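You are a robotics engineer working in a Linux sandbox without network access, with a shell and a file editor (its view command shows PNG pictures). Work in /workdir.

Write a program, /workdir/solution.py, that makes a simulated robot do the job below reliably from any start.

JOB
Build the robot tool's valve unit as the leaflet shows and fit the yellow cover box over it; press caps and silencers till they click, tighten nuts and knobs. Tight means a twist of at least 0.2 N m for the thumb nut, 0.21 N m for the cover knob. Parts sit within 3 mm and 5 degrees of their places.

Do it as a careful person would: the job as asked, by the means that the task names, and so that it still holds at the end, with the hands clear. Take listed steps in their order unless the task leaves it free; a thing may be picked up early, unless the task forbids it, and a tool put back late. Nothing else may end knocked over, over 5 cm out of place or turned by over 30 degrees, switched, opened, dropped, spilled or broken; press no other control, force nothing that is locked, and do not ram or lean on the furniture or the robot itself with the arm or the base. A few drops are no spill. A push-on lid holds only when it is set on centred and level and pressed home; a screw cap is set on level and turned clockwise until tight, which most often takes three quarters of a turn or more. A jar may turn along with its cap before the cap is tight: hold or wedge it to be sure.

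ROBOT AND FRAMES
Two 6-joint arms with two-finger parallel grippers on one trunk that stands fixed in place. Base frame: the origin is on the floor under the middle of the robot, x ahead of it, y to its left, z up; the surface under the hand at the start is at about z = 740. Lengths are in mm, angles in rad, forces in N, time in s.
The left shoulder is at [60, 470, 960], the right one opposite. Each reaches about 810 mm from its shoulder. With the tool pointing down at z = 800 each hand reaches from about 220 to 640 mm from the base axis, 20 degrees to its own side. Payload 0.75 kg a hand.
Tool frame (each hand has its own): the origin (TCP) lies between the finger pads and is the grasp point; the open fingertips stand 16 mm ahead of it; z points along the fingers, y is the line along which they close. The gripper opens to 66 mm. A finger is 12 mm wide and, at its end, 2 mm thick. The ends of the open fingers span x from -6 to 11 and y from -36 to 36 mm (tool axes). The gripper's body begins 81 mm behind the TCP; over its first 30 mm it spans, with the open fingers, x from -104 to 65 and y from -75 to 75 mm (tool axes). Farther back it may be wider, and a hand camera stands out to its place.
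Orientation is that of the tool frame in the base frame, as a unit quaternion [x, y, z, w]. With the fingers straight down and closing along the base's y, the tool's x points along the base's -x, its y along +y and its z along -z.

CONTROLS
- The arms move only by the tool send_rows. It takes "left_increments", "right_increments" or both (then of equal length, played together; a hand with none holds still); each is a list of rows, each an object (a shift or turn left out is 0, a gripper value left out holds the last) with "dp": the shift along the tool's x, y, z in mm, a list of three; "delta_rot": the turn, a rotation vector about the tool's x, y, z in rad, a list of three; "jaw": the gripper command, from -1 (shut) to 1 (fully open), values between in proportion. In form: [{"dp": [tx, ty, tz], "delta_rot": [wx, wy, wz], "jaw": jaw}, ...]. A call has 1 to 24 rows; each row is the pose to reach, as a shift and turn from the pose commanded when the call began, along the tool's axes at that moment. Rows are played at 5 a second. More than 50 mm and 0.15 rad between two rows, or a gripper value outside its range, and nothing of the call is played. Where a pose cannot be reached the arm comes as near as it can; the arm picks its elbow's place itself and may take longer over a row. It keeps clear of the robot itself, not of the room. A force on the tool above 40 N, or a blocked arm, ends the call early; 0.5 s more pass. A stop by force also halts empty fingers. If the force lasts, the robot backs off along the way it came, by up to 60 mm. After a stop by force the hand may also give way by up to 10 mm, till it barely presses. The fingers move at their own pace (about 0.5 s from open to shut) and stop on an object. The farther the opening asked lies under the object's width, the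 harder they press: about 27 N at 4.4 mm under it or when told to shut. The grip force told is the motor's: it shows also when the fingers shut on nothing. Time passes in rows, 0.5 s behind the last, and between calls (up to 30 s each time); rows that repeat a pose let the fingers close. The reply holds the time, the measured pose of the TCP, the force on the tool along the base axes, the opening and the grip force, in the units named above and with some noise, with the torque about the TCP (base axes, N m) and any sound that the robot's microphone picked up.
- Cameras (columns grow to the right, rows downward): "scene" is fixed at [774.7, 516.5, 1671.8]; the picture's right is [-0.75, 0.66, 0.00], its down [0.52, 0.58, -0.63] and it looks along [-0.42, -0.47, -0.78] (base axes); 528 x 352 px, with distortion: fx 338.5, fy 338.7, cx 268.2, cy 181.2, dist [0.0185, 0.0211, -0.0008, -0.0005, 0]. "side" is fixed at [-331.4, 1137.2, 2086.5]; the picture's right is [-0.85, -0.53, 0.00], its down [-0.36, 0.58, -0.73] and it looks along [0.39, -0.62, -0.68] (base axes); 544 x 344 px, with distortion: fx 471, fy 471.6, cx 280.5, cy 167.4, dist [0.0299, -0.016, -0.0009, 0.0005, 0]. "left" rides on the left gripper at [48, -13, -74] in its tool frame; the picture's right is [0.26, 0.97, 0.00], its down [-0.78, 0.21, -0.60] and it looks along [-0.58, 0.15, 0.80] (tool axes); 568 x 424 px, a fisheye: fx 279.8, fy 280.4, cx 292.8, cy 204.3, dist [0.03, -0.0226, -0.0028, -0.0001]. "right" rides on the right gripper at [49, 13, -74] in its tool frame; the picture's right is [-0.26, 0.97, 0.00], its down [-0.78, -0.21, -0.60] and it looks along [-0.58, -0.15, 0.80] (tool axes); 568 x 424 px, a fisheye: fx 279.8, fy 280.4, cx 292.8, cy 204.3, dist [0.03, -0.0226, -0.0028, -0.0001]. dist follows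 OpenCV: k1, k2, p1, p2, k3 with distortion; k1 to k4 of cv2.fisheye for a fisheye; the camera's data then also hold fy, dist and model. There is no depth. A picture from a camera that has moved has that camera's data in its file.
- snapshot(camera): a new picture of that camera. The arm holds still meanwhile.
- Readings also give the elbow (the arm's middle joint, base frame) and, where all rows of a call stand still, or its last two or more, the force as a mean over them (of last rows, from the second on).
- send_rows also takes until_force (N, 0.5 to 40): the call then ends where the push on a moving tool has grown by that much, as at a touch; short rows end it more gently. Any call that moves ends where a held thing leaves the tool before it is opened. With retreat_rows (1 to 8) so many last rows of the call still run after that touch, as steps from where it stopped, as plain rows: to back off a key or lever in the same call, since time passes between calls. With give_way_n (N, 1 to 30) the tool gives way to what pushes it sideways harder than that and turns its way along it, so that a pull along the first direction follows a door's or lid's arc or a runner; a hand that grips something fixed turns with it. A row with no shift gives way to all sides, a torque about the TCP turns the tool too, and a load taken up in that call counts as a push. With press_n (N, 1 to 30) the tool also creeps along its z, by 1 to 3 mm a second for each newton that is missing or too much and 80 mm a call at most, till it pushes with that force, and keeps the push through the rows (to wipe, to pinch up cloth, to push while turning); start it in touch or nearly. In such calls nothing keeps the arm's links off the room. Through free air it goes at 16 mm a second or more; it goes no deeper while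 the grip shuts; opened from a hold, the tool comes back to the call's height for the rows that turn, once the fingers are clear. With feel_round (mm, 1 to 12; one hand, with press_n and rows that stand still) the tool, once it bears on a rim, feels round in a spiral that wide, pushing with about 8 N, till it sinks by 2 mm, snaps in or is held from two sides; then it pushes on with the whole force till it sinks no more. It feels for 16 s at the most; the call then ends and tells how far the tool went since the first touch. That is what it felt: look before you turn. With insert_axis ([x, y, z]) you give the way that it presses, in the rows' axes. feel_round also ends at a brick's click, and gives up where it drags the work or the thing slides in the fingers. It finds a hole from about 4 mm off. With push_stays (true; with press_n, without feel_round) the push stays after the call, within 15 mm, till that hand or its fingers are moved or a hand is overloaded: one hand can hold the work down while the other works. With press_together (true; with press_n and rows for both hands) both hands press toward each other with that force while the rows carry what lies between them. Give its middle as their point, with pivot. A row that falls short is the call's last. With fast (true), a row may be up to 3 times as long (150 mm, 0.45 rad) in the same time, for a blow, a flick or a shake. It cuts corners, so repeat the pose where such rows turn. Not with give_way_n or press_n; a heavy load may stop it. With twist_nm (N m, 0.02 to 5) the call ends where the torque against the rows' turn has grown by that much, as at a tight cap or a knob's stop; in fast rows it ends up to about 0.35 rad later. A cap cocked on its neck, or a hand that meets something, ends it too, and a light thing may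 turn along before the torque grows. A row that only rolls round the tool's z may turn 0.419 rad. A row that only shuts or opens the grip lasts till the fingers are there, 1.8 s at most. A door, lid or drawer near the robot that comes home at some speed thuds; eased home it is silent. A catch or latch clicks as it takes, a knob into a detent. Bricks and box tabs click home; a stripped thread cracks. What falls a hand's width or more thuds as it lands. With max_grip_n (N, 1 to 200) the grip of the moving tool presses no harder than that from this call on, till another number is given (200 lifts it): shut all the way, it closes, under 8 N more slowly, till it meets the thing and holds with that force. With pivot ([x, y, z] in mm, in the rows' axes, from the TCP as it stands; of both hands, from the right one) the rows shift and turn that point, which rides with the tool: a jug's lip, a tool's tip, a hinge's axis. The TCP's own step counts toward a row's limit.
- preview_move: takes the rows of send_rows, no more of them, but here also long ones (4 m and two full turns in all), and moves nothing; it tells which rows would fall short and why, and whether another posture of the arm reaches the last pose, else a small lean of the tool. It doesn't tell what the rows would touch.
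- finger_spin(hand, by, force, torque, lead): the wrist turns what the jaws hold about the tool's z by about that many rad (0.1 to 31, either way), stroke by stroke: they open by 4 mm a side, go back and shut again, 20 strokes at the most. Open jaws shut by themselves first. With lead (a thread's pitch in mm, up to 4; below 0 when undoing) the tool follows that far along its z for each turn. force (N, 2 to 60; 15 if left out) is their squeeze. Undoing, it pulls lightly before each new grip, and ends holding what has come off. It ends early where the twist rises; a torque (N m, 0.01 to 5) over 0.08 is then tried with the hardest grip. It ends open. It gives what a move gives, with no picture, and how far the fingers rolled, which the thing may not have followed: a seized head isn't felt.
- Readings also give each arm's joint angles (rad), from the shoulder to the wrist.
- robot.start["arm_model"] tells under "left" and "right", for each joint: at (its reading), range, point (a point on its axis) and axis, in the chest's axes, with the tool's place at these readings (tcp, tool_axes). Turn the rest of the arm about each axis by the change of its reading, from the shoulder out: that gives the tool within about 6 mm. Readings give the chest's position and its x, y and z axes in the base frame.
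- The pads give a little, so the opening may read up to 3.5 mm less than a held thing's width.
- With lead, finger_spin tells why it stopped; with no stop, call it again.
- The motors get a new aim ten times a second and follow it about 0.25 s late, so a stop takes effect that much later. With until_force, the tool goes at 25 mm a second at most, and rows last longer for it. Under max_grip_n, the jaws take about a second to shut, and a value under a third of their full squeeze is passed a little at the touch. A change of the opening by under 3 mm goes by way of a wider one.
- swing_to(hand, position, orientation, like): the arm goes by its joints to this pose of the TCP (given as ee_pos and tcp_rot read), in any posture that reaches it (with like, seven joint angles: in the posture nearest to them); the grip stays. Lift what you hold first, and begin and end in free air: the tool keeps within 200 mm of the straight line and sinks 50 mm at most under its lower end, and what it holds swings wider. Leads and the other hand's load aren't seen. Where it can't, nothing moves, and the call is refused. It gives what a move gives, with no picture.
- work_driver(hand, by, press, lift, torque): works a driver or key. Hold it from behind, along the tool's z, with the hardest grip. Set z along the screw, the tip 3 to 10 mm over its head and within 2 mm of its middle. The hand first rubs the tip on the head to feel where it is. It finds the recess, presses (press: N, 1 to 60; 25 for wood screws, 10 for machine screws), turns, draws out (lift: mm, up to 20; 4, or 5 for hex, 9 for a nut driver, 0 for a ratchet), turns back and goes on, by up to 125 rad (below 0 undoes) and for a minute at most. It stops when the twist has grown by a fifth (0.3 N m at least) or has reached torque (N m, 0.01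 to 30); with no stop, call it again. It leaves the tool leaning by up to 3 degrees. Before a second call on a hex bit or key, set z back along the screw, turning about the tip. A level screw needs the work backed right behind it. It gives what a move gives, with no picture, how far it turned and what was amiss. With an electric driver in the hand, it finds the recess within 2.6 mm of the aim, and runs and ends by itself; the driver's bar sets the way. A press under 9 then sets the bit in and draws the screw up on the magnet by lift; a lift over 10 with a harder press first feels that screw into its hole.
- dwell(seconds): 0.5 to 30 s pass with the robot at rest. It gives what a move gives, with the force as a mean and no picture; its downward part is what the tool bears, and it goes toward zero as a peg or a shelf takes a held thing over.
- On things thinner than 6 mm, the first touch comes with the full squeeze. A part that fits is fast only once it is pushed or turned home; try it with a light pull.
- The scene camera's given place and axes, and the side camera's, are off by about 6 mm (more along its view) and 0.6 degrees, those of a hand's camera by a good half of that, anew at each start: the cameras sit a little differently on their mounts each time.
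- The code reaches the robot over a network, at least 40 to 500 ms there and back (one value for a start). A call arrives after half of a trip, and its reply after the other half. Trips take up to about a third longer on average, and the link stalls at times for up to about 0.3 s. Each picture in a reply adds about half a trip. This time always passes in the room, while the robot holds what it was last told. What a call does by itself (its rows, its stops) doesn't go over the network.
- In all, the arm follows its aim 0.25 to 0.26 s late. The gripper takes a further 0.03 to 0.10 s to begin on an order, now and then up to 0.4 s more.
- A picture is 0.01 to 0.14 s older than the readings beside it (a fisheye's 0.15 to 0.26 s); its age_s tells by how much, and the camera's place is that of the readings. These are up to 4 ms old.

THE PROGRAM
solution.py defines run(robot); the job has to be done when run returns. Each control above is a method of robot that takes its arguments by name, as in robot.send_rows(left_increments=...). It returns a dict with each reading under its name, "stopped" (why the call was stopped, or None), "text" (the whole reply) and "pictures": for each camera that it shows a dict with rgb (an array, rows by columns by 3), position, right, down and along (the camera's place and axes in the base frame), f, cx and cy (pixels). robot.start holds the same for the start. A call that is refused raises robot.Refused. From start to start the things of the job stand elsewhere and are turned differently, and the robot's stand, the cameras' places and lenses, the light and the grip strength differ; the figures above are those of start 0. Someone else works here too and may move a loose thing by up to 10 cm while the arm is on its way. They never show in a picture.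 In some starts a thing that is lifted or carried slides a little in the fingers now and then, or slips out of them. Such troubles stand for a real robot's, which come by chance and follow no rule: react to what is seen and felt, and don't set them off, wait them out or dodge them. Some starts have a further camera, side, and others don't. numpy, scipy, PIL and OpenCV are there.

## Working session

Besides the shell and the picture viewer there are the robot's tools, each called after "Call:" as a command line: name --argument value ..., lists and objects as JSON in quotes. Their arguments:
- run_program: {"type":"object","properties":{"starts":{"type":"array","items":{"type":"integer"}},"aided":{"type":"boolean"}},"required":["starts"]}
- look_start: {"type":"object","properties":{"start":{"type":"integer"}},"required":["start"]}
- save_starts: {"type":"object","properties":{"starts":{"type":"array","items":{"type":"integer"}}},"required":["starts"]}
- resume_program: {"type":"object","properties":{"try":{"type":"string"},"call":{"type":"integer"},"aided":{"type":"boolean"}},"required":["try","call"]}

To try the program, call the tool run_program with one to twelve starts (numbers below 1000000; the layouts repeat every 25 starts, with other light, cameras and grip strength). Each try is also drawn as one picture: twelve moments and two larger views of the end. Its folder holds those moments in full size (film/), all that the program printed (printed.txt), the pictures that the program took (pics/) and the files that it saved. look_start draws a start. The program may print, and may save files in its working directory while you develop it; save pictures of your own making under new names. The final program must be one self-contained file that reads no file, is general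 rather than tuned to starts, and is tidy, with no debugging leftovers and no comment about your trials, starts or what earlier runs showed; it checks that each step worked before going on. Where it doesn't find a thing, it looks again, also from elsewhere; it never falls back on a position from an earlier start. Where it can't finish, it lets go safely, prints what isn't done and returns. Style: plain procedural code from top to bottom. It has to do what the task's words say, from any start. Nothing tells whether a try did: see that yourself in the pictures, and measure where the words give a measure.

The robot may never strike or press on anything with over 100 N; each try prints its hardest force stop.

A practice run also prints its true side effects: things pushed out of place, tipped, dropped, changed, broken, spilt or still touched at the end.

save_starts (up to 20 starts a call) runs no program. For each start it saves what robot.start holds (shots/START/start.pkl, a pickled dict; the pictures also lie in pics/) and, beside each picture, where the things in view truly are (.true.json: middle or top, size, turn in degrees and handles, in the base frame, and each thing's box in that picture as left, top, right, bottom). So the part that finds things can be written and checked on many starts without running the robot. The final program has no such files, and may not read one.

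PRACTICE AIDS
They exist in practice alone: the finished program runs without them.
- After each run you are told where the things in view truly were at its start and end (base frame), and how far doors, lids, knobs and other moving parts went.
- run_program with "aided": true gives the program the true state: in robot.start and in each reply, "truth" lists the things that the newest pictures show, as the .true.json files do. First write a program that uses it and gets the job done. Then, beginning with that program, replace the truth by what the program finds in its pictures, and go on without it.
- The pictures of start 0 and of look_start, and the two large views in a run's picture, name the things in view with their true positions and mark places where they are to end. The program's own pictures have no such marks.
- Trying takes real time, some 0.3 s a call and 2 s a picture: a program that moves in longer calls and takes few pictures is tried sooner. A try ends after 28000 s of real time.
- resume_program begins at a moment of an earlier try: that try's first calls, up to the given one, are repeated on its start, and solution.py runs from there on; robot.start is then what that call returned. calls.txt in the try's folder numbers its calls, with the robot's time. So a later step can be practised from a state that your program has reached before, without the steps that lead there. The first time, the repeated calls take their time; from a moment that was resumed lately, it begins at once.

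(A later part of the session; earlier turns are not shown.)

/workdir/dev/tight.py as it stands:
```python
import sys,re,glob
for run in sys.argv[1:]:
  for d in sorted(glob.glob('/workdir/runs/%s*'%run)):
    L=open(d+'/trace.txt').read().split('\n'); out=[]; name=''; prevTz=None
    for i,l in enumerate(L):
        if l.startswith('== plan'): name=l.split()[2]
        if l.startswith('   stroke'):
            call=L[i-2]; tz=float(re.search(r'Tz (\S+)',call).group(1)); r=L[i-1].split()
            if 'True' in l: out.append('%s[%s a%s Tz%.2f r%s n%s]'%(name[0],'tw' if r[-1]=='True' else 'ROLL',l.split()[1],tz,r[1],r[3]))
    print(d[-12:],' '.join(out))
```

View /workdir/tmp/a.png

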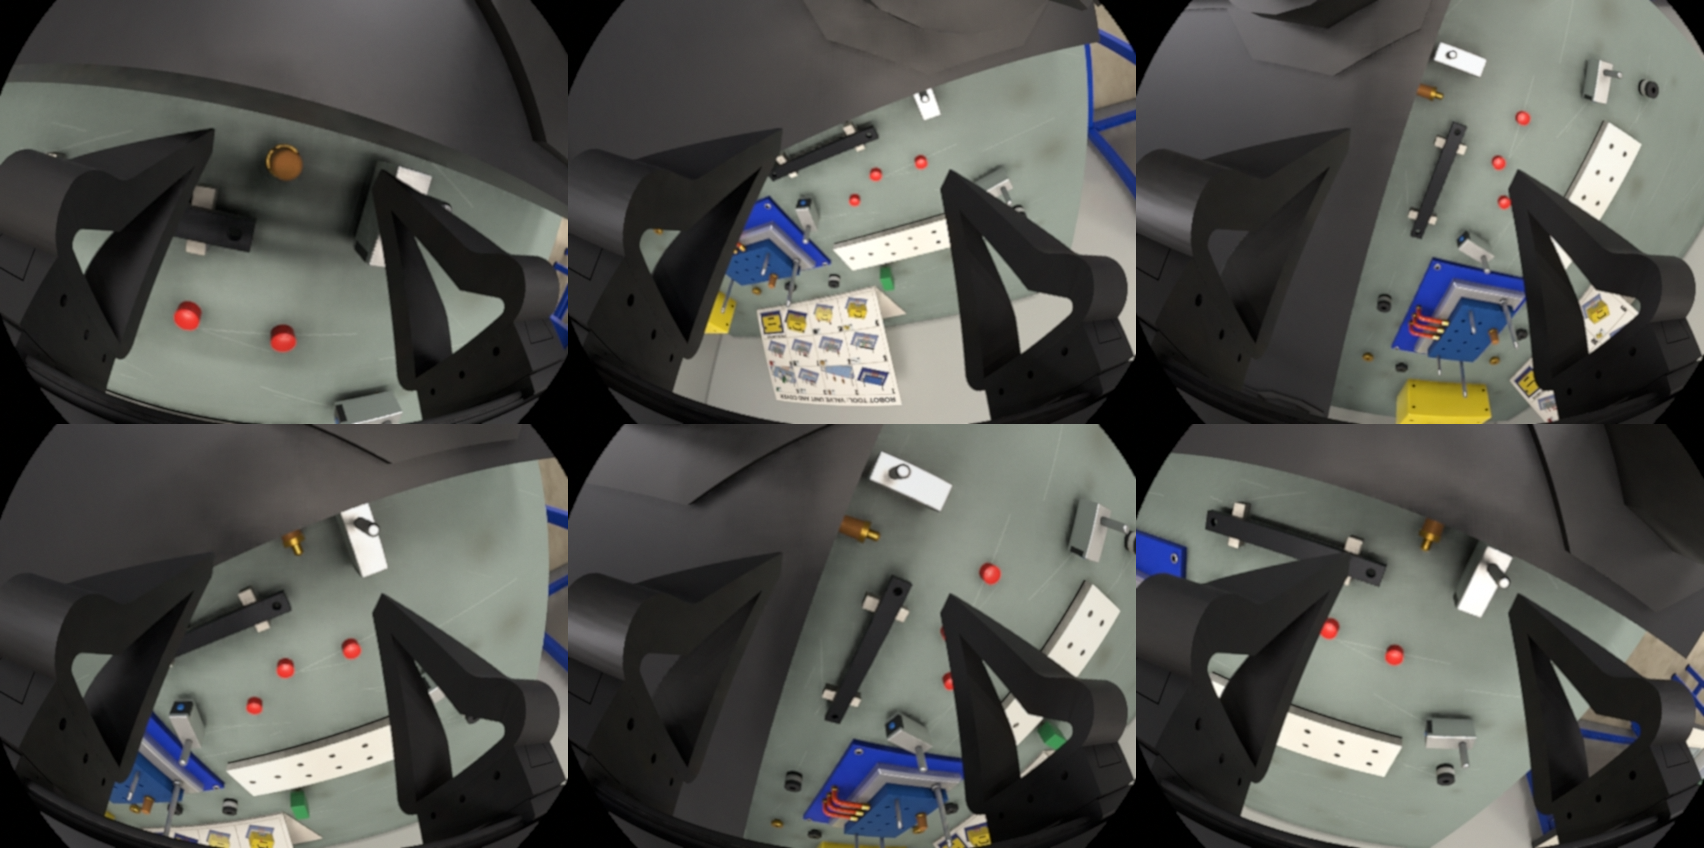

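Call:
run_program --starts '[795,799]'

```text
start 795: the program ran to its end; ended at 433 s after 240 calls; force stops 0; side effects: none; picture: runs/044_start795/film.png
truly, at the start (base frame, mm): air valve middle [329.0, 186.0, 774.0], turned -108.0 degrees; solenoid coil middle [484.0, 511.0, 752.0], turned 179.0 degrees; air valve middle [211.0, 417.0, 774.0], turned 90.0 degrees; solenoid coil middle [232.0, 13.0, 752.0], turned 128.0 degrees; air valve middle [385.0, 470.0, 774.0], turned 16.0 degrees; solenoid coil middle [547.0, 106.0, 752.0], turned -102.0 degrees; blanking block middle [567.0, 227.0, 758.0], turned 78.0 degrees; clamp bar middle [240.0, 260.0, 756.0], turned -90.0 degrees; yellow cover middle [482.0, -362.0, 815.0], turned 2.0 degrees; coil cap middle [310.0, 314.0, 746.0], turned -133.0 degrees; coil cap middle [344.0, 262.0, 746.0], turned 10.0 degrees; coil cap middle [315.0, 381.0, 746.0], turned -69.0 degrees; thumb nut middle [240.0, -197.0, 747.0], turned -92.0 degrees; exhaust silencer middle [197.0, 353.0, 759.0], turned 27.0 degrees; cover knob middle [538.0, -15.0, 749.0], turned 5.0 degrees; thumb nut middle [536.0, -133.0, 747.0], turned -23.0 degrees
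truly, at the end (base frame, mm): air valve middle [329.0, 186.0, 774.0], turned -108.0 degrees; solenoid coil middle [484.0, 511.0, 752.0], turned 179.0 degrees; air valve middle [217.0, 450.0, 751.0], turned -93.0 degrees; solenoid coil middle [232.0, 13.0, 752.0], turned 128.0 degrees; air valve middle [385.0, 470.0, 774.0], turned 16.0 degrees; solenoid coil middle [547.0, 106.0, 752.0], turned -102.0 degrees; blanking block middle [567.0, 227.0, 758.0], turned 78.0 degrees; clamp bar middle [240.0, 260.0, 756.0], turned -90.0 degrees; yellow cover middle [482.0, -362.0, 815.0], turned 2.0 degrees; coil cap middle [310.0, 314.0, 746.0], turned -133.0 degrees; coil cap middle [344.0, 262.0, 746.0], turned 10.0 degrees; coil cap middle [315.0, 381.0, 746.0], turned -69.0 degrees; thumb nut middle [240.0, -197.0, 747.0], turned -92.0 degrees; exhaust silencer middle [180.0, 405.0, 759.0], turned -5.0 degrees; cover knob middle [538.0, -15.0, 749.0], turned 5.0 degrees; thumb nut middle [536.0, -133.0, 747.0], turned -23.0 degrees
Not done: silencer, valve, blanking block, clamp bar, thumb nut, coil, cap, cover, knob

start 799: the program ran to its end; ended at 2145 s after 1034 calls; force stops 4, the hardest at 40 N; side effects: none; picture: runs/044_start799/film.png
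truly, at the start (base frame, mm): air valve middle [625.0, 157.0, 751.0], turned 67.0 degrees; solenoid coil middle [342.0, 436.0, 752.0], turned -31.0 degrees; air valve middle [390.0, 227.0, 774.0], turned 44.0 degrees; solenoid coil middle [383.0, 364.0, 752.0], turned 52.0 degrees; air valve middle [490.0, 466.0, 774.0], turned 150.0 degrees; solenoid coil middle [434.0, 115.0, 752.0], turned 110.0 degrees; blanking block middle [728.0, 346.0, 758.0], turned 43.0 degrees; clamp bar middle [297.0, 252.0, 756.0], turned -91.0 degrees; yellow cover middle [402.0, -393.0, 815.0], turned -2.0 degrees; coil cap middle [240.0, 333.0, 746.0], turned -165.0 degrees; coil cap middle [429.0, 283.0, 746.0], turned 37.0 degrees; coil cap middle [350.0, 302.0, 746.0], turned -99.0 degrees; thumb nut middle [255.0, -79.0, 747.0], turned 112.0 degrees; exhaust silencer middle [590.0, 16.0, 759.0], turned 175.0 degrees; cover knob middle [407.0, -247.0, 749.0], turned 21.0 degrees; thumb nut middle [316.0, -245.0, 747.0], turned -8.0 degrees
truly, at the end (base frame, mm): air valve middle [432.0, -99.0, 814.0], turned -90.0 degrees; solenoid coil middle [445.0, -98.0, 828.0], turned -127.0 degrees; air valve middle [432.0, -2.0, 814.0], turned -90.0 degrees; solenoid coil middle [446.0, -35.0, 828.0], turned -40.0 degrees; air valve middle [432.0, -34.0, 814.0], turned -90.0 degrees; solenoid coil middle [445.0, -2.0, 828.0], turned 113.0 degrees; blanking block middle [432.0, -66.0, 798.0], turned -90.0 degrees; clamp bar middle [416.0, -50.0, 820.0], turned -90.0 degrees; yellow cover middle [446.0, -52.0, 827.0], turned -90.0 degrees; coil cap middle [445.0, -98.0, 846.0], turned -88.0 degrees; coil cap middle [445.0, -2.0, 846.0], turned 21.0 degrees; coil cap middle [445.0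, -34.0, 846.0], turned -98.0 degrees; thumb nut middle [416.0, 26.0, 831.0], turned -6.0 degrees; exhaust silencer middle [483.0, -82.0, 797.0], turned 176.0 degrees; cover knob middle [475.0, -145.0, 869.0], turned -101.0 degrees; thumb nut middle [416.0, -126.0, 831.0], turned 108.0 degrees
The valve unit is built and covered.
```

```bash
cd /workdir; cp tmp/final_v13.py solution.py; awk '/#64 /{p=1} p' runs/044_start795/trace.txt | grep -v "^   fit" | cut -c1-330 | head -130
```

```text
  #64 t=119 l 24 pick/travel [199.5 355.4 829.4] off [-2.5  2.6 21. ] 0.7 deg F [2. 0. 5.] Tz -0.11 w 65.5 g 0.0   
  #65 t=120 l  2 pick/travel [198.8 355.2 808.6] off [-3.1  2.4  0.3] 0.4 deg F [ 2. -0.  5.] Tz -0.12 w 65.5 g 0.1   
  #66 picture 24 left
   support 3.04 1008.0
  #67 t=122 l  5 pick/come_down [202.3 352.2 792.8] off [ 0.3 -0.9 -1.7] 0.2 deg F [ 2. -1.  5.] Tz -0.09 w 30.4 g 0.0   
  #68 t=123 l  3 make_move/pick [201.5 353.2 773.2] off [-0.5  0.2  0.3] 0.4 deg F [ 2. -1.  5.] Tz -0.11 w 30.4 g 0.1   
  #69 t=124 l  1 ke_move/pick/set_fingers [201.  353.1 772. ] off [-1.   0.  -0.9] 0.4 deg F [ 1. -2.  4.] Tz -0.12 w 14.6 g 23.0   
  #70 t=125 l  3 pick/rise [203.7 352.1 801.5] off [ 2.6 -0.9 -0.5] 0.2 deg F [ 0.  0. -9.] Tz 0.11 w 14.6 g 22.6   
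  #71 t=127 l 24 put/travel [206.6 351.3 933.1] off [-217.9  382.6   89. ] 164.7 deg F [-1. -1.  4.] Tz -0.01 w 0.1 g 18.0  stopped in row 8 (left hand): the held thing left the tool; the commanded pose is now the measured one 
   SLIPPED or stuck
  #72 t=128 l  1 ove/put_back/set_fingers [206.6 351.3 932.9] off [-217.9  382.6   88.8] 164.7 deg F [ 0. -0.  5.] Tz -0.02 w 0.1 g 18.1   
  #73 t=129 l  1 _move/let_go/set_fingers [206.6 351.3 932.8] off [-217.9  382.6   88.7] 164.7 deg F [-0.  0.  4.] Tz 0.0 w 0.1 g 17.3   
  #74 t=130 l  6 let_go/rise [206.3 351.7 992.1] off [-0.2  0.4 -0.6] 0.3 deg F [ 1. -2. -5.] Tz -0.02 w 0.1 g 17.8   
   LOST silencer [200.15 351.24 758.5 ]
  #75 t=133 l 10 <genexpr>/travel [134.  390.6 990.9] off [ 1.7 -1.3  0.2] 1.1 deg F [1. 0. 4.] Tz 0.01 w 66.0 g 0.1   
  #76 picture 25 left
  #77 t=136 l  9 <genexpr>/travel [ 186.7  361.9 1003.7] off [0.3 0.6 0.4] 0.2 deg F [-4.  2. -4.] Tz -0.02 w 66.0 g 0.1   
  #78 picture 26 left
  #79 t=140 l 16 <genexpr>/travel [122.2 332.4 990.3] off [-1.2  0.5 -0.5] 0.4 deg F [ 2. -5.  4.] Tz 0.07 w 66.0 g 0.0   
  #80 picture 27 left
  #81 t=144 l 17 survey_tour/travel [ 490.   189.4 1009. ] off [-0.6  0.4 -1. ] 0.3 deg F [-16.  12.  -6.] Tz 0.03 w 66.0 g 0.1   
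  #82 picture 28 left
  #83 t=147 l 11 survey_tour/travel [ 491.9  457.1 1008.6] off [ 1.3 -1.9 -1.4] 0.5 deg F [16. -2.  3.] Tz 0.05 w 66.0 g 0.1   
  #84 picture 29 left
  #85 t=149 l  7 survey_tour/travel [ 341.3  520.6 1009.1] off [ 0.7  1.5 -0.9] 0.3 deg F [10.  1.  2.] Tz 0.02 w 66.0 g 0.0   
  #86 picture 30 left
  #87 t=152 l 10 survey_tour/travel [ 340.7  277.6 1012.8] off [ 0.  -1.4  2.8] 0.4 deg F [-6.  6. -4.] Tz -0.04 w 66.0 g 0.1   
  #88 picture 31 left
  #89 t=154 l  7 survey_tour/travel [ 235.6  151.5 1009.9] off [ 0.6  2.5 -0.1] 0.4 deg F [-4.  8. -2.] Tz -0.04 w 66.0 g 0.0   
  #90 picture 32 left
  #91 t=157 l 12 survey_tour/travel [ 234.3  417.8 1009.9] off [-0.7 -1.2 -0.1] 0.4 deg F [ 6. -4.  2.] Tz -0.04 w 66.0 g 0.1   
  #92 picture 33 left
  #93 t=159 l  5 travel/travel [ 290.6  500.1 1009.8] off [ 0.6  0.1 -0.2] 0.3 deg F [-7. -1. -2.] Tz 0.05 w 66.0 g 0.1   
  #94 t=163 r 17 survey_tour/travel [ 473.1 -123.7 1008.5] off [ 0.9  2.7 -1.5] 1.0 deg F [-9. -8. -3.] Tz 0.01 w 66.0 g 0.1   
  #95 picture 34 right
  #96 t=166 r  9 survey_tour/travel [ 471.7 -355.8 1009.5] off [ 1.1 -4.8 -0.5] 0.6 deg F [15.  5.  3.] Tz -0.04 w 66.0 g 0.1   
  #97 picture 35 right
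  #98 t=168 r  9 survey_tour/travel [ 233.6 -349.4 1011.5] off [-1.4  1.6  1.5] 0.3 deg F [6. 4. 4.] Tz -0.01 w 66.0 g 0.0   
  #99 picture 36 right
  #100 t=171 r 10 survey_tour/travel [ 234.6 -101.  1010.5] off [-0.4 -0.1  0.5] 0.3 deg F [-3. -9. -3.] Tz -0.02 w 66.0 g 0.1   
  #101 picture 37 right
   rough [ 473.88 -408.85  867.41] mean 0.8 684.0
  #102 t=175 r 14 <genexpr>/travel [ 466.6 -411.1  948.7] off [ 2.7 -0.3 -2.9] 0.1 deg F [12.  3.  0.] Tz -0.04 w 66.0 g 0.1   
  #103 picture 38 right
  #104 t=177 r  9 <genexpr>/travel [ 466.4 -401.7  953.8] off [1.  1.4 2.1] 0.6 deg F [-10.  -3.  -3.] Tz 0.04 w 66.0 g 0.0   
  #105 picture 39 right
  #106 t=181 r 16 <genexpr>/travel [ 465.3 -417.8  949.9] off [-2.8 -0.6 -1.8] 0.5 deg F [0. 0. 3.] Tz -0.1 w 66.0 g 0.0   
  #107 picture 40 right
   close [ 473.08 -412.55  866.75] tilt 180 mean -0.7 share 0.34 False
   rough [ 511.73 -462.62  758.5 ] mean 1.5 117.0
  #108 t=184 r 10 <genexpr>/travel [ 520.6 -458.9  885.8] off [1.8 1.  2.4] 0.5 deg F [-14.  -1.  -1.] Tz -0.02 w 66.0 g 0.1   
  #109 picture 41 right
  #110 t=187 r  9 <genexpr>/travel [ 518.5 -464.9  881.9] off [-0.1  0.8 -1.6] 0.2 deg F [17.  0. -2.] Tz 0.06 w 66.0 g 0.1   
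  #111 picture 42 right
  #112 t=193 r 24 <genexpr>/travel [ 479.4 -498.1  830.3] off [ 0.3 -1.2  1.3] 0.3 deg F [ 2. -0.  3.] Tz 0.25 w 66.0 g 0.0   
  #113 picture 43 right
   close [ 496.73 -462.61  758.5 ] tilt 180 mean 1.7 share 0.09 False
   rough [ 649.98 -424.3   758.5 ] mean 3.2 54.0
  #114 t=198 r 22 <genexpr>/travel [ 642.1 -425.4  841.7] off [ 2.2  0.1 -1.1] 0.3 deg F [3. 2. 5.] Tz -0.03 w 66.0 g 0.1   
  #115 picture 44 right
  #116 t=201 r  9 <genexpr>/travel [ 614.4 -383.6  934.1] off [-0.6  1.7  0.6] 0.4 deg F [ 3.  1. -7.] Tz 0.1 w 66.0 g 0.1   
  #117 picture 45 right
  #118 t=206 r 24 <genexpr>/travel [ 580.5 -502.   891.6] off [-1.  -1.8 60.8] 0.3 deg F [ 2. -1.  4.] Tz 0.3 w 66.0 g 0.0   
  #119 t=208 r  4 <genexpr>/travel [ 580.2 -502.2  829. ] off [-1.4 -1.9 -1.8] 0.3 deg F [-3.  1.  4.] Tz 0.07 w 66.0 g 0.0   
  #120 picture 46 right
   close [ 777.38 -566.1   748.55] tilt 95 mean -3.2 share 0.00 False
  #121 t=213 r 20 travel/travel [ 291.2 -500.6 1010.9] off [ 1.2 -0.6  0.9] 0.4 deg F [ 7. -2.  1.] Tz 0.05 w 66.0 g 0.0   
  #122 t=217 l 15 survey_tour/travel [ 487.9  186.4 1011.5] off [-2.7 -2.6  1.5] 0.6 deg F [-15.  10.  -6.] Tz -0.02 w 66.0 g 0.1   
  #123 picture 47 left
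  #124 t=220 l 11 survey_tour/travel [ 490.5  461.6 1008.7] off [-0.2  2.6 -1.3] 0.7 deg F [16. -1.  2.] Tz 0.01 w 66.0 g 0.1   
  #125 picture 48 left
  #126 t=222 l  7 survey_tour/travel [ 340.8  517.3 1011.9] off [ 0.2 -1.7  1.9] 0.4 deg F [10.  0.  2.] Tz 0.06 w 66.0 g 0.1   
  #127 picture 49 left
  #128 t=225 l 10 survey_tour/travel [ 340.1  280.6 1010.5] off [-0.5  1.6  0.5] 0.3 deg F [-7.  4. -2.] Tz -0.02 w 66.0 g 0.1   
  #129 picture 50 left
  #130 t=227 l  7 survey_tour/travel [ 234.7  149.9 1008.6] off [-0.3  0.8 -1.4] 0.1 deg F [-2.  4. -0.] Tz 0.02 w 66.0 g 0.0   
  #131 picture 51 left
  #132 t=230 l 12 survey_tour/travel [ 234.7  419.8 1009.2] off [-0.3  0.8 -0.8] 0.5 deg F [ 6. -4.  2.] Tz -0.04 w 66.0 g 0.1   
  #133 picture 52 left
  #134 t=232 l  5 travel/travel [ 291.4  498.9 1011. ] off [ 1.4 -1.1  1. ] 0.4 deg F [-7. -2. -3.] Tz 0.03 w 66.0 g 0.0   
  #135 t=236 r 17 survey_tour/travel [ 473.2 -124.6 1011.8] off [1.  1.8 1.8] 0.2 deg F [-17. -14.  -9.] Tz 0.07 w 66.0 g 0.1   
  #136 picture 53 right
  #137 t=238 r  9 survey_tour/travel [ 469.9 -353.1 1008.2] off [-0.7 -2.1 -1.8] 0.4 deg F [15.  6.  2.] Tz -0.05 w 66.0 g 0.1   
  #138 picture 54 right
  #139 t=241 r  9 survey_tour/travel [ 234.  -351.  1008.9] off [-1.  -0.  -1.1] 0.4 deg F [7. 5. 3.] Tz -0.02 w 66.0 g 0.0   
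  #140 picture 55 right
  #141 t=244 r 11 survey_tour/travel [ 231.9 -101.3 1010.3] off [-3.1 -0.3  0.3] 0.4 deg F [ -5. -10.  -3.] Tz 0.04 w 66.0 g 0.0   
  #142 picture 56 right
   rough [ 647.81 -406.45  758.5 ] mean 1.4 72.0
  #143 t=250 r 24 <genexpr>/travel [ 641.6 -409.9  845.4] off [ 3.8 -1.9  2.6] 0.3 deg F [3. 0. 4.] Tz -0.07 w 66.0 g 0.0   
  #144 picture 57 right
  #145 t=252 r  9 <genexpr>/travel [ 612.1 -366.2  931.4] off [ 0.4  2.3 -2.2] 0.5 deg F [ 4.  1. -6.] Tz 0.07 w 66.0 g 0.1   
  #146 picture 58 right
  #147 t=256 r 16 <genexpr>/travel [ 609.4 -442.5  932.6] off [-0.5  0.1 -1. ] 0.2 deg F [15.  1. -2.] Tz -0.04 w 66.0 g 0.2   
  #148 picture 59 right
   close [ 604.31 -395.95  748.55] tilt 95 mean 0.3 share 0.05 False
   rough [ 537.25 -472.17  758.5 ] mean 1.3 63.0
  #149 t=260 r 10 <genexpr>/travel [ 544.1 -469.9  883.7] off [-0.3 -0.3  0.3] 0.3 deg F [16. -0. -2.] Tz -0.02 w 66.0 g 0.1   
  #150 picture 60 right
  #151 t=264 r 18 <genexpr>/travel [ 562.1 -500.7  833.4] off [-1.2 -1.7 -1.3] 0.2 deg F [5. 0. 3.] Tz 0.01 w 66.0 g 0.1   
  #152 picture 61 right
  #153 t=270 r 24 <genexpr>/travel [ 504.4 -504.1  880.2] off [ 0.5  1.7 51.3] 0.4 deg F [12. -3. -3.] Tz 0.2 w 66.0 g 0.0   
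  #154 t=271 r  5 <genexpr>/travel [ 503.3 -505.   830.2] off [-0.6  0.7  1.2] 0.5 deg F [ 1. -1.  5.] Tz 0.15 w 66.0 g 0.1   
  #155 picture 62 right
   close [ 499.05 -466.17  758.5 ] tilt 180 mean 1.9 share 0.06 False
   rough [ 459.92 -480.53  748.45] mean 0.9 63.0
  #156 t=275 r 14 <genexpr>/travel [ 409.4 -471.9  923.2] off [ 1.2  0.4 -0.3] 0.3 deg F [11. -1. -3.] Tz 0.01 w 66.0 g 0.1   
  #157 picture 63 right
  #158 t=279 r 14 <genexpr>/travel [ 484.5 -508.   825.4] off [-0.8 -0.1  0.7] 0.6 deg F [2. 0. 4.] Tz 0.0 w 66.0 g 0.0   
  #159 picture 64 right
  #160 t=284 r 23 <genexpr>/travel [ 440.6 -500.6  829.5] off [ 0.3 -0.9  0.7] 0.3 deg F [1. 0. 6.] Tz 0.17 w 66.0 g 0.1   
  #161 picture 65 right
   close [ 474.91 -462.49  758.5 ] tilt 180 mean 2.0 share 0.04 False
   LOST silencer None
  #162 t=288 r 14 travel/travel [ 289.3 -499.2 1008.2] off [-0.7  0.8 -1.8] 0.3 deg F [ 9. -2.  2.] Tz 0.03 w 66.0 g 0.1   
  #163 t=292 l 15 survey_tour/travel [ 485.8  186.7 1010.2] off [-4.8 -2.4  0.2] 0.7 deg F [-14.  11.  -6.] Tz -0.04 w 66.0 g 0.0   
  #164 picture 66 left
  #165 t=295 l 11 survey_tour/travel [ 492.1  463.  1009.4] off [ 1.5  4.  -0.6] 0.3 deg F [16. -1.  1.] Tz 0.06 w 66.0 g 0.0   
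  #166 picture 67 left
  #167 t=297 l  7 survey_tour/travel [ 342.   517.1 1009. ] off [ 1.4 -1.9 -1. ] 0.1 deg F [11.  2.  3.] Tz 0.06 w 66.0 g 0.0   
  #168 picture 68 left
  #169 t=300 l 10 survey_tour/travel [ 339.3  279.2 1012.9] off [-1.3  0.2  2.9] 0.4 deg F [-6.  6. -3.] Tz -0.01 w 66.0 g 0.1   
  #170 picture 69 left
  #171 t=302 l  7 survey_tour/travel [ 236.9  147.8 1008.3] off [ 1.9 -1.2 -1.7] 0.5 deg F [-4.  9. -2.] Tz -0.04 w 66.0 g 0.0   
  #172 picture 70 left
  #173 t=305 l 12 survey_tour/travel [ 235.9  420.  1007.1] off [ 0.9  1.  -2.9] 0.4 deg F [ 7. -4.  3.] Tz -0.01 w 66.0 g 0.1   
  #174 picture 71 left
  #175 t=307 l  5 travel/travel [ 290.1  499.2 1010.9] off [ 0.1 -0.8  0.9] 0.5 deg F [-2. -1. -2.] Tz 0.02 w 66.0 g 0.0   
  #176 t=311 r 17 survey_tour/travel [ 468.9 -123.3 1011.7] off [-3.3  3.   1.7] 0.4 deg F [-18. -16.  -7.] Tz 0.07 w 66.0 g 0.0   
  #177 picture 72 right
```

```bash
cd /workdir && python dev/tight.py 044 042; grep -n "stroke\|== plan thumb" runs/044_start799/trace.txt | grep -v "#" | sed -n 1,70p | cut -c1-160
```

```text
044_start795 
044_start799 t[tw a0.33 Tz-0.04 r0.5 n0.0] t[tw a0.34 Tz-0.22 r1.5 n1.7] t[tw a0.22 Tz-0.15 r1.0 n1.0] t[tw a0.23 Tz-0.14 r0.9 n1.3] k[tw a0.00 Tz0.01 r1.2 n0.4] k[tw a0.11 Tz-0.58 r0.7 n-0.2] k[tw a0.87 Tz-0.24 r0.7 n1.9] k[tw a0.11 Tz-0.26 r0.4 n0.0]
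042_start776 t[tw a0.22 Tz-0.35 r0.8 n0.5] t[tw a0.23 Tz-0.12 r1.4 n1.1] t[tw a1.20 Tz-0.19 r4.4 n-0.7] t[tw a0.11 Tz-0.24 r0.8 n-0.1] k[tw a0.87 Tz-0.28 r1.2 n0.3] k[tw a0.23 Tz-0.22 r0.3 n0.0] k[tw a0.55 Tz-0.32 r1.9 n2.0] k[tw a0.11 Tz-0.36 r1.5 n-0.6]
042_start778 t[tw a0.44 Tz-0.23 r0.2 n-0.1] t[tw a0.46 Tz-0.32 r1.8 n1.4] t[ROLL a0.65 Tz0.00 r15.8 n23.8] t[ROLL a0.80 Tz0.12 r9.0 n5.9] k[tw a0.44 Tz-0.32 r1.9 n2.3] k[tw a0.46 Tz-0.12 r2.6 n2.1] k[tw a1.20 Tz-0.03 r0.7 n1.9] k[tw a0.34 Tz-0.32 r1.5 n2.2]
042_start779 t[tw a0.65 Tz-0.20 r0.8 n-0.1] t[tw a0.46 Tz-0.32 r4.4 n-0.6] t[tw a0.98 Tz-0.06 r1.2 n-0.2] t[tw a0.23 Tz-0.06 r0.3 n0.9] k[tw a1.20 Tz-0.14 r1.7 n2.1] k[tw a0.46 Tz-0.49 r1.9 n1.9] k[tw a0.11 Tz-0.48 r0.5 n0.4] k[tw a0.11 Tz-0.45 r0.1 n0.3]
042_start780 t[tw a0.22 Tz-0.19 r0.2 n0.0] t[tw a0.34 Tz-0.22 r1.5 n1.3] t[tw a0.76 Tz-0.06 r0.8 n0.9] t[tw a0.00 Tz-0.01 r1.2 n-0.4] k[tw a0.22 Tz-0.08 r0.5 n0.4] k[tw a0.11 Tz-0.31 r0.8 n0.3] k[tw a0.44 Tz-0.42 r2.8 n2.2] k[tw a0.69 Tz-0.30 r3.7 n1.7]
042_start781 t[tw a0.65 Tz0.00 r3.0 n1.1] t[ROLL a0.80 Tz0.10 r9.5 n5.6] t[tw a1.20 Tz0.05 r1.1 n2.1] t[ROLL a0.80 Tz0.12 r11.0 n7.1] k[tw a0.65 Tz-0.17 r3.2 n1.7] k[tw a0.11 Tz-0.08 r0.2 n0.3] k[tw a1.09 Tz-0.24 r2.8 n2.0] k[tw a0.34 Tz-0.22 r1.7 n1.6]
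042_start782 t[tw a1.20 Tz-0.10 r0.8 n0.0] t[tw a0.34 Tz-0.09 r0.5 n1.6] t[tw a0.65 Tz-0.06 r4.9 n2.1] t[tw a0.11 Tz-0.20 r1.8 n1.4] k[tw a0.55 Tz-0.33 r0.5 n2.0] k[tw a0.00 Tz-0.26 r0.2 n0.4] k[tw a0.87 Tz-0.32 r0.8 n0.0] k[tw a0.11 Tz-0.41 r0.5 n0.1]
042_start784 t[tw a0.55 Tz-0.07 r1.2 n0.2] t[tw a0.23 Tz-0.34 r1.9 n0.4] t[tw a0.76 Tz-0.07 r1.1 n1.6] t[tw a0.00 Tz-0.07 r2.1 n0.1] k[tw a0.98 Tz-0.30 r0.2 n1.5] k[tw a0.23 Tz-0.40 r1.2 n1.3] k[ROLL a1.20 Tz0.13 r4.0 n-0.1] k[tw a0.23 Tz-0.23 r0.5 n0.0]
042_start785 t[tw a0.44 Tz-0.28 r0.8 n1.7] t[tw a0.69 Tz-0.09 r3.2 n1.4] t[tw a0.87 Tz-0.13 r1.2 n0.2] t[tw a0.00 Tz0.03 r0.2 n-0.5] k[tw a0.87 Tz-0.16 r0.4 n0.0] k[tw a0.11 Tz-0.42 r0.3 n0.7] k[tw a1.09 Tz-0.27 r1.9 n0.1] k[tw a0.34 Tz-0.41 r1.6 n2.0]
042_start786 t[tw a0.65 Tz-0.23 r0.6 n-0.1] t[tw a0.69 Tz-0.27 r1.7 n1.3] t[tw a0.98 Tz-0.02 r2.4 n0.1] t[tw a0.23 Tz-0.07 r0.3 n0.7] k[tw a0.87 Tz-0.42 r2.4 n1.8] k[tw a0.11 Tz-0.46 r0.4 n0.6] k[tw a0.22 Tz-0.39 r0.2 n0.0] k[tw a0.00 Tz-0.22 r1.1 n0.2]
042_start787 t[tw a0.33 Tz-0.05 r0.5 n-0.1] t[tw a0.34 Tz-0.08 r1.0 n1.1] t[tw a0.55 Tz-0.20 r0.2 n0.0] t[tw a0.23 Tz-0.11 r0.7 n-0.2] k[tw a0.22 Tz-0.13 r0.4 n0.0] k[tw a0.11 Tz-0.30 r1.0 n0.1] k[tw a0.65 Tz-0.26 r0.6 n2.0] k[tw a0.69 Tz-0.40 r0.4 n1.4]
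042_start789 t[tw a0.98 Tz-0.17 r3.5 n1.6] t[tw a0.34 Tz-0.15 r0.4 n0.9] t[tw a0.44 Tz-0.17 r1.6 n1.5] t[tw a0.57 Tz-0.06 r1.4 n1.3] k[tw a0.11 Tz-0.34 r1.0 n0.5] k[tw a0.11 Tz-0.23 r1.6 n0.3] k[tw a1.09 Tz-0.21 r0.2 n-0.1] k[tw a0.46 Tz-0.38 r0.5 n2.1]
042_start790 t[tw a0.98 Tz-0.27 r0.8 n0.1] t[tw a0.34 Tz-0.10 r1.5 n0.5] t[tw a0.76 Tz-0.25 r0.5 n-0.1] t[tw a0.23 Tz-0.24 r0.2 n0.0] k[tw a0.33 Tz-0.43 r0.4 n0.4] k[tw a0.57 Tz-0.46 r1.3 n2.1] k[tw a0.11 Tz-0.41 r0.3 n0.0] k[tw a0.00 Tz-0.38 r0.3 n-0.1]
93:== plan valve left cost 16.5 REGRIP w 27 tilt 24>24 [595. 142. 751.] [240. 140. 751.] 43.0 43.0 stroke 0
115:== plan silencer right cost 3.9 final w 15 tilt 35>35 [594. -27. 740.] [483. -18. 778.] 31.0 25.0 stroke 0
144:== plan silencer left cost 4.5 final w 15 tilt 35>35 [590.  16. 740.] [483. -82. 778.] 31.0 25.0 stroke 0
179:== plan valve left cost 2.2 final w 54 tilt 8>8 [390. 227. 740.] [433.  -2. 780.] 66.0 64.0 stroke 0
208:== plan valve left cost 2.1 final w 54 tilt 16>16 [490. 466. 740.] [433. -34. 780.] 66.0 64.0 stroke 0
242:== plan valve left cost 9.7 REGRIP w 54 tilt 35>55 [240. 140. 751.] [240.  60. 740.] 66.0 66.0 stroke 0
265:== plan valve right cost 1.4 final w 54 tilt 0>0 [240.  60. 740.] [433. -98. 780.] 66.0 64.0 stroke 0
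298:== plan blanking block left cost 9.9 REGRIP w 22 tilt 40>40 [727. 346. 740.] [240.  60. 740.] 38.0 38.0 stroke 0
324:== plan blanking block right cost 2.2 final w 54 tilt 16>16 [240.  60. 740.] [433. -66. 780.] 66.0 64.0 stroke 0
356:== plan clamp bar left cost 5.8 final w 18 tilt 16>16 [297. 252. 752.] [417. -50. 816.] 34.0 28.0 stroke 0
404:== plan clamp bar right cost 3.1 final w 18 tilt 8>8 [270.  80. 740.] [417. -50. 816.] 34.0 28.0 stroke 0
439:== plan thumb nut left cost 3.5 final w 26 tilt 0>0 [256. -78. 740.] [417.  26. 824.] 42.0 36.0 stroke 315
477:== plan thumb nut left cost 3.3 final w 26 tilt 0>0 [257. -76. 740.] [417.  26. 824.] 42.0 36.0 stroke 315
516:== plan thumb nut left cost 6.5 final w 26 tilt 16>16 [215. -86. 740.] [417.  26. 824.] 42.0 36.0 stroke 165
543:== plan thumb nut left cost 6.4 final w 26 tilt 16>16 [ 260. -127.  740.] [417.  26. 824.] 42.0 36.0 stroke 165
578:   stroke 2.88 False sunk 0.9 height 6.3
586:   stroke 2.88 False sunk 1.4 height 4.4
593:   stroke 2.88 False sunk 1.8 height 4.7
600:   stroke 2.88 False sunk 2.3 height 3.6
608:   stroke 2.88 False sunk 2.8 height 4.1
615:   stroke 2.88 False sunk 3.2 height 3.4
623:   stroke 2.88 False sunk 3.7 height 3.9
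630:   stroke 2.88 False sunk 4.1 height 2.9
638:   stroke 2.88 False sunk 4.6 height 0.8
645:   stroke 2.88 False sunk 5.0 height 1.0
652:   stroke 1.62 False sunk 5.3 height 1.6
656:== plan thumb nut right cost 2.7 final w 26 tilt 8>8 [ 317. -245.  740.] [ 417. -126.  824.] 42.0 36.0 stroke 315
695:   stroke 5.50 False sunk 1.7 height 5.8
703:   stroke 5.50 False sunk 2.6 height 6.0
712:   stroke 5.50 False sunk 3.5 height 3.8
720:   stroke 5.50 False sunk 4.4 height 3.2
729:   stroke 5.50 False sunk 5.2 height 1.5
736:   stroke 2.51 False sunk 5.6 height 2.4
744:   stroke 1.20 False sunk 5.8 height 2.3
752:   stroke 1.20 False sunk 6.0 height 1.4
759:   stroke 0.33 True sunk 6.1 height 2.8
769:   stroke 0.34 True sunk 6.1 height 1.3
783:   stroke 2.20 False sunk 5.6 height 0.9
790:   stroke 1.20 False sunk 5.8 height 0.8
797:   stroke 1.20 False sunk 6.0 height -0.4
806:   stroke 1.20 False sunk 6.2 height 0.3
817:   stroke 1.20 False sunk 6.4 height 1.0
825:   stroke 0.22 True sunk 6.5 height 0.2
836:   stroke 0.23 True sunk 6.5 height 1.4
840:== plan coil left cost 1.4 final w 26 tilt 16>16 [435. 116. 740.] [446.  -2. 816.] 42.0 36.0 stroke 0
868:== plan coil left cost 2.4 final w 26 tilt 24>24 [383. 364. 740.] [446. -34. 816.] 42.0 36.0 stroke 0
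897:== plan coil left cost 4.3 final w 26 tilt 30>30 [342. 436. 740.] [446. -98. 816.] 42.0 36.0 stroke 0
944:== plan cap left cost 1.5 final w 18 tilt 16>16 [429. 284. 740.] [446.  -2. 840.] 34.0 28.0 stroke 0
972:== plan cap left cost 2.5 final w 18 tilt 16>16 [350. 303. 740.] [446. -34. 840.] 34.0 28.0 stroke 0
999:== plan cap left cost 4.8 final w 18 tilt 30>30 [240. 334. 740.] [446. -98. 840.] 34.0 28.0 stroke 0
1028:== plan knob right cost 13.3 REGRIP w 29 tilt 8>8 [ 408. -246.  740.] [290. -30. 740.] 45.0 45.0 stroke 0
1067:== plan knob right cost 21.1 REGRIP w 29 tilt 15>15 [ 416. -244.  755.] [240.  -0. 756.] 45.0 45.0 stroke 0
1095:== plan cover right cost 10.3 REGRIP w 11 tilt 0>0 [ 403. -392.  740.] [ 320. -330.  740.] 27.0 27.0 stroke 0
1116:== plan cover right cost 4.8 final w 11 tilt 33>33 [ 320. -330.  740.] [445. -50. 752.] 27.0 21.0 stroke 0
1158:== plan knob right cost 12.9 REGRIP w 29 tilt 8>8 [ 492. -223.  740.] [290. -40. 740.] 45.0 45.0 stroke 0
1185:== plan knob left cost 7.5 final w 29 tilt 24>24 [290. -40. 740.] [476.  45. 860.] 45.0 39.0 stroke 120
1233:   stroke 2.09 False sunk 0.8 height 4.3
1240:   stroke 2.09 False sunk 1.2 height 4.0
1247:   stroke 2.09 False sunk 1.7 height 2.8
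1254:   stroke 2.09 False sunk 2.1 height 2.3
1262:   stroke 2.09 False sunk 2.5 height 1.7
1270:   stroke 2.09 False sunk 2.9 height 3.2
1281:   stroke 2.09 False sunk 3.3 height 5.7
1289:   stroke 2.09 False sunk 3.7 height 2.8
1296:   stroke 2.09 False sunk 4.2 height 2.2
1303:   stroke 2.09 False sunk 4.6 height -0.5
1311:   stroke 2.09 False sunk 5.0 height 1.0
1320:   stroke 2.09 False sunk 5.4 height -0.1
1327:   stroke 2.09 False sunk 5.8 height -2.2
1335:   stroke 2.09 False sunk 6.3 height -0.9
```

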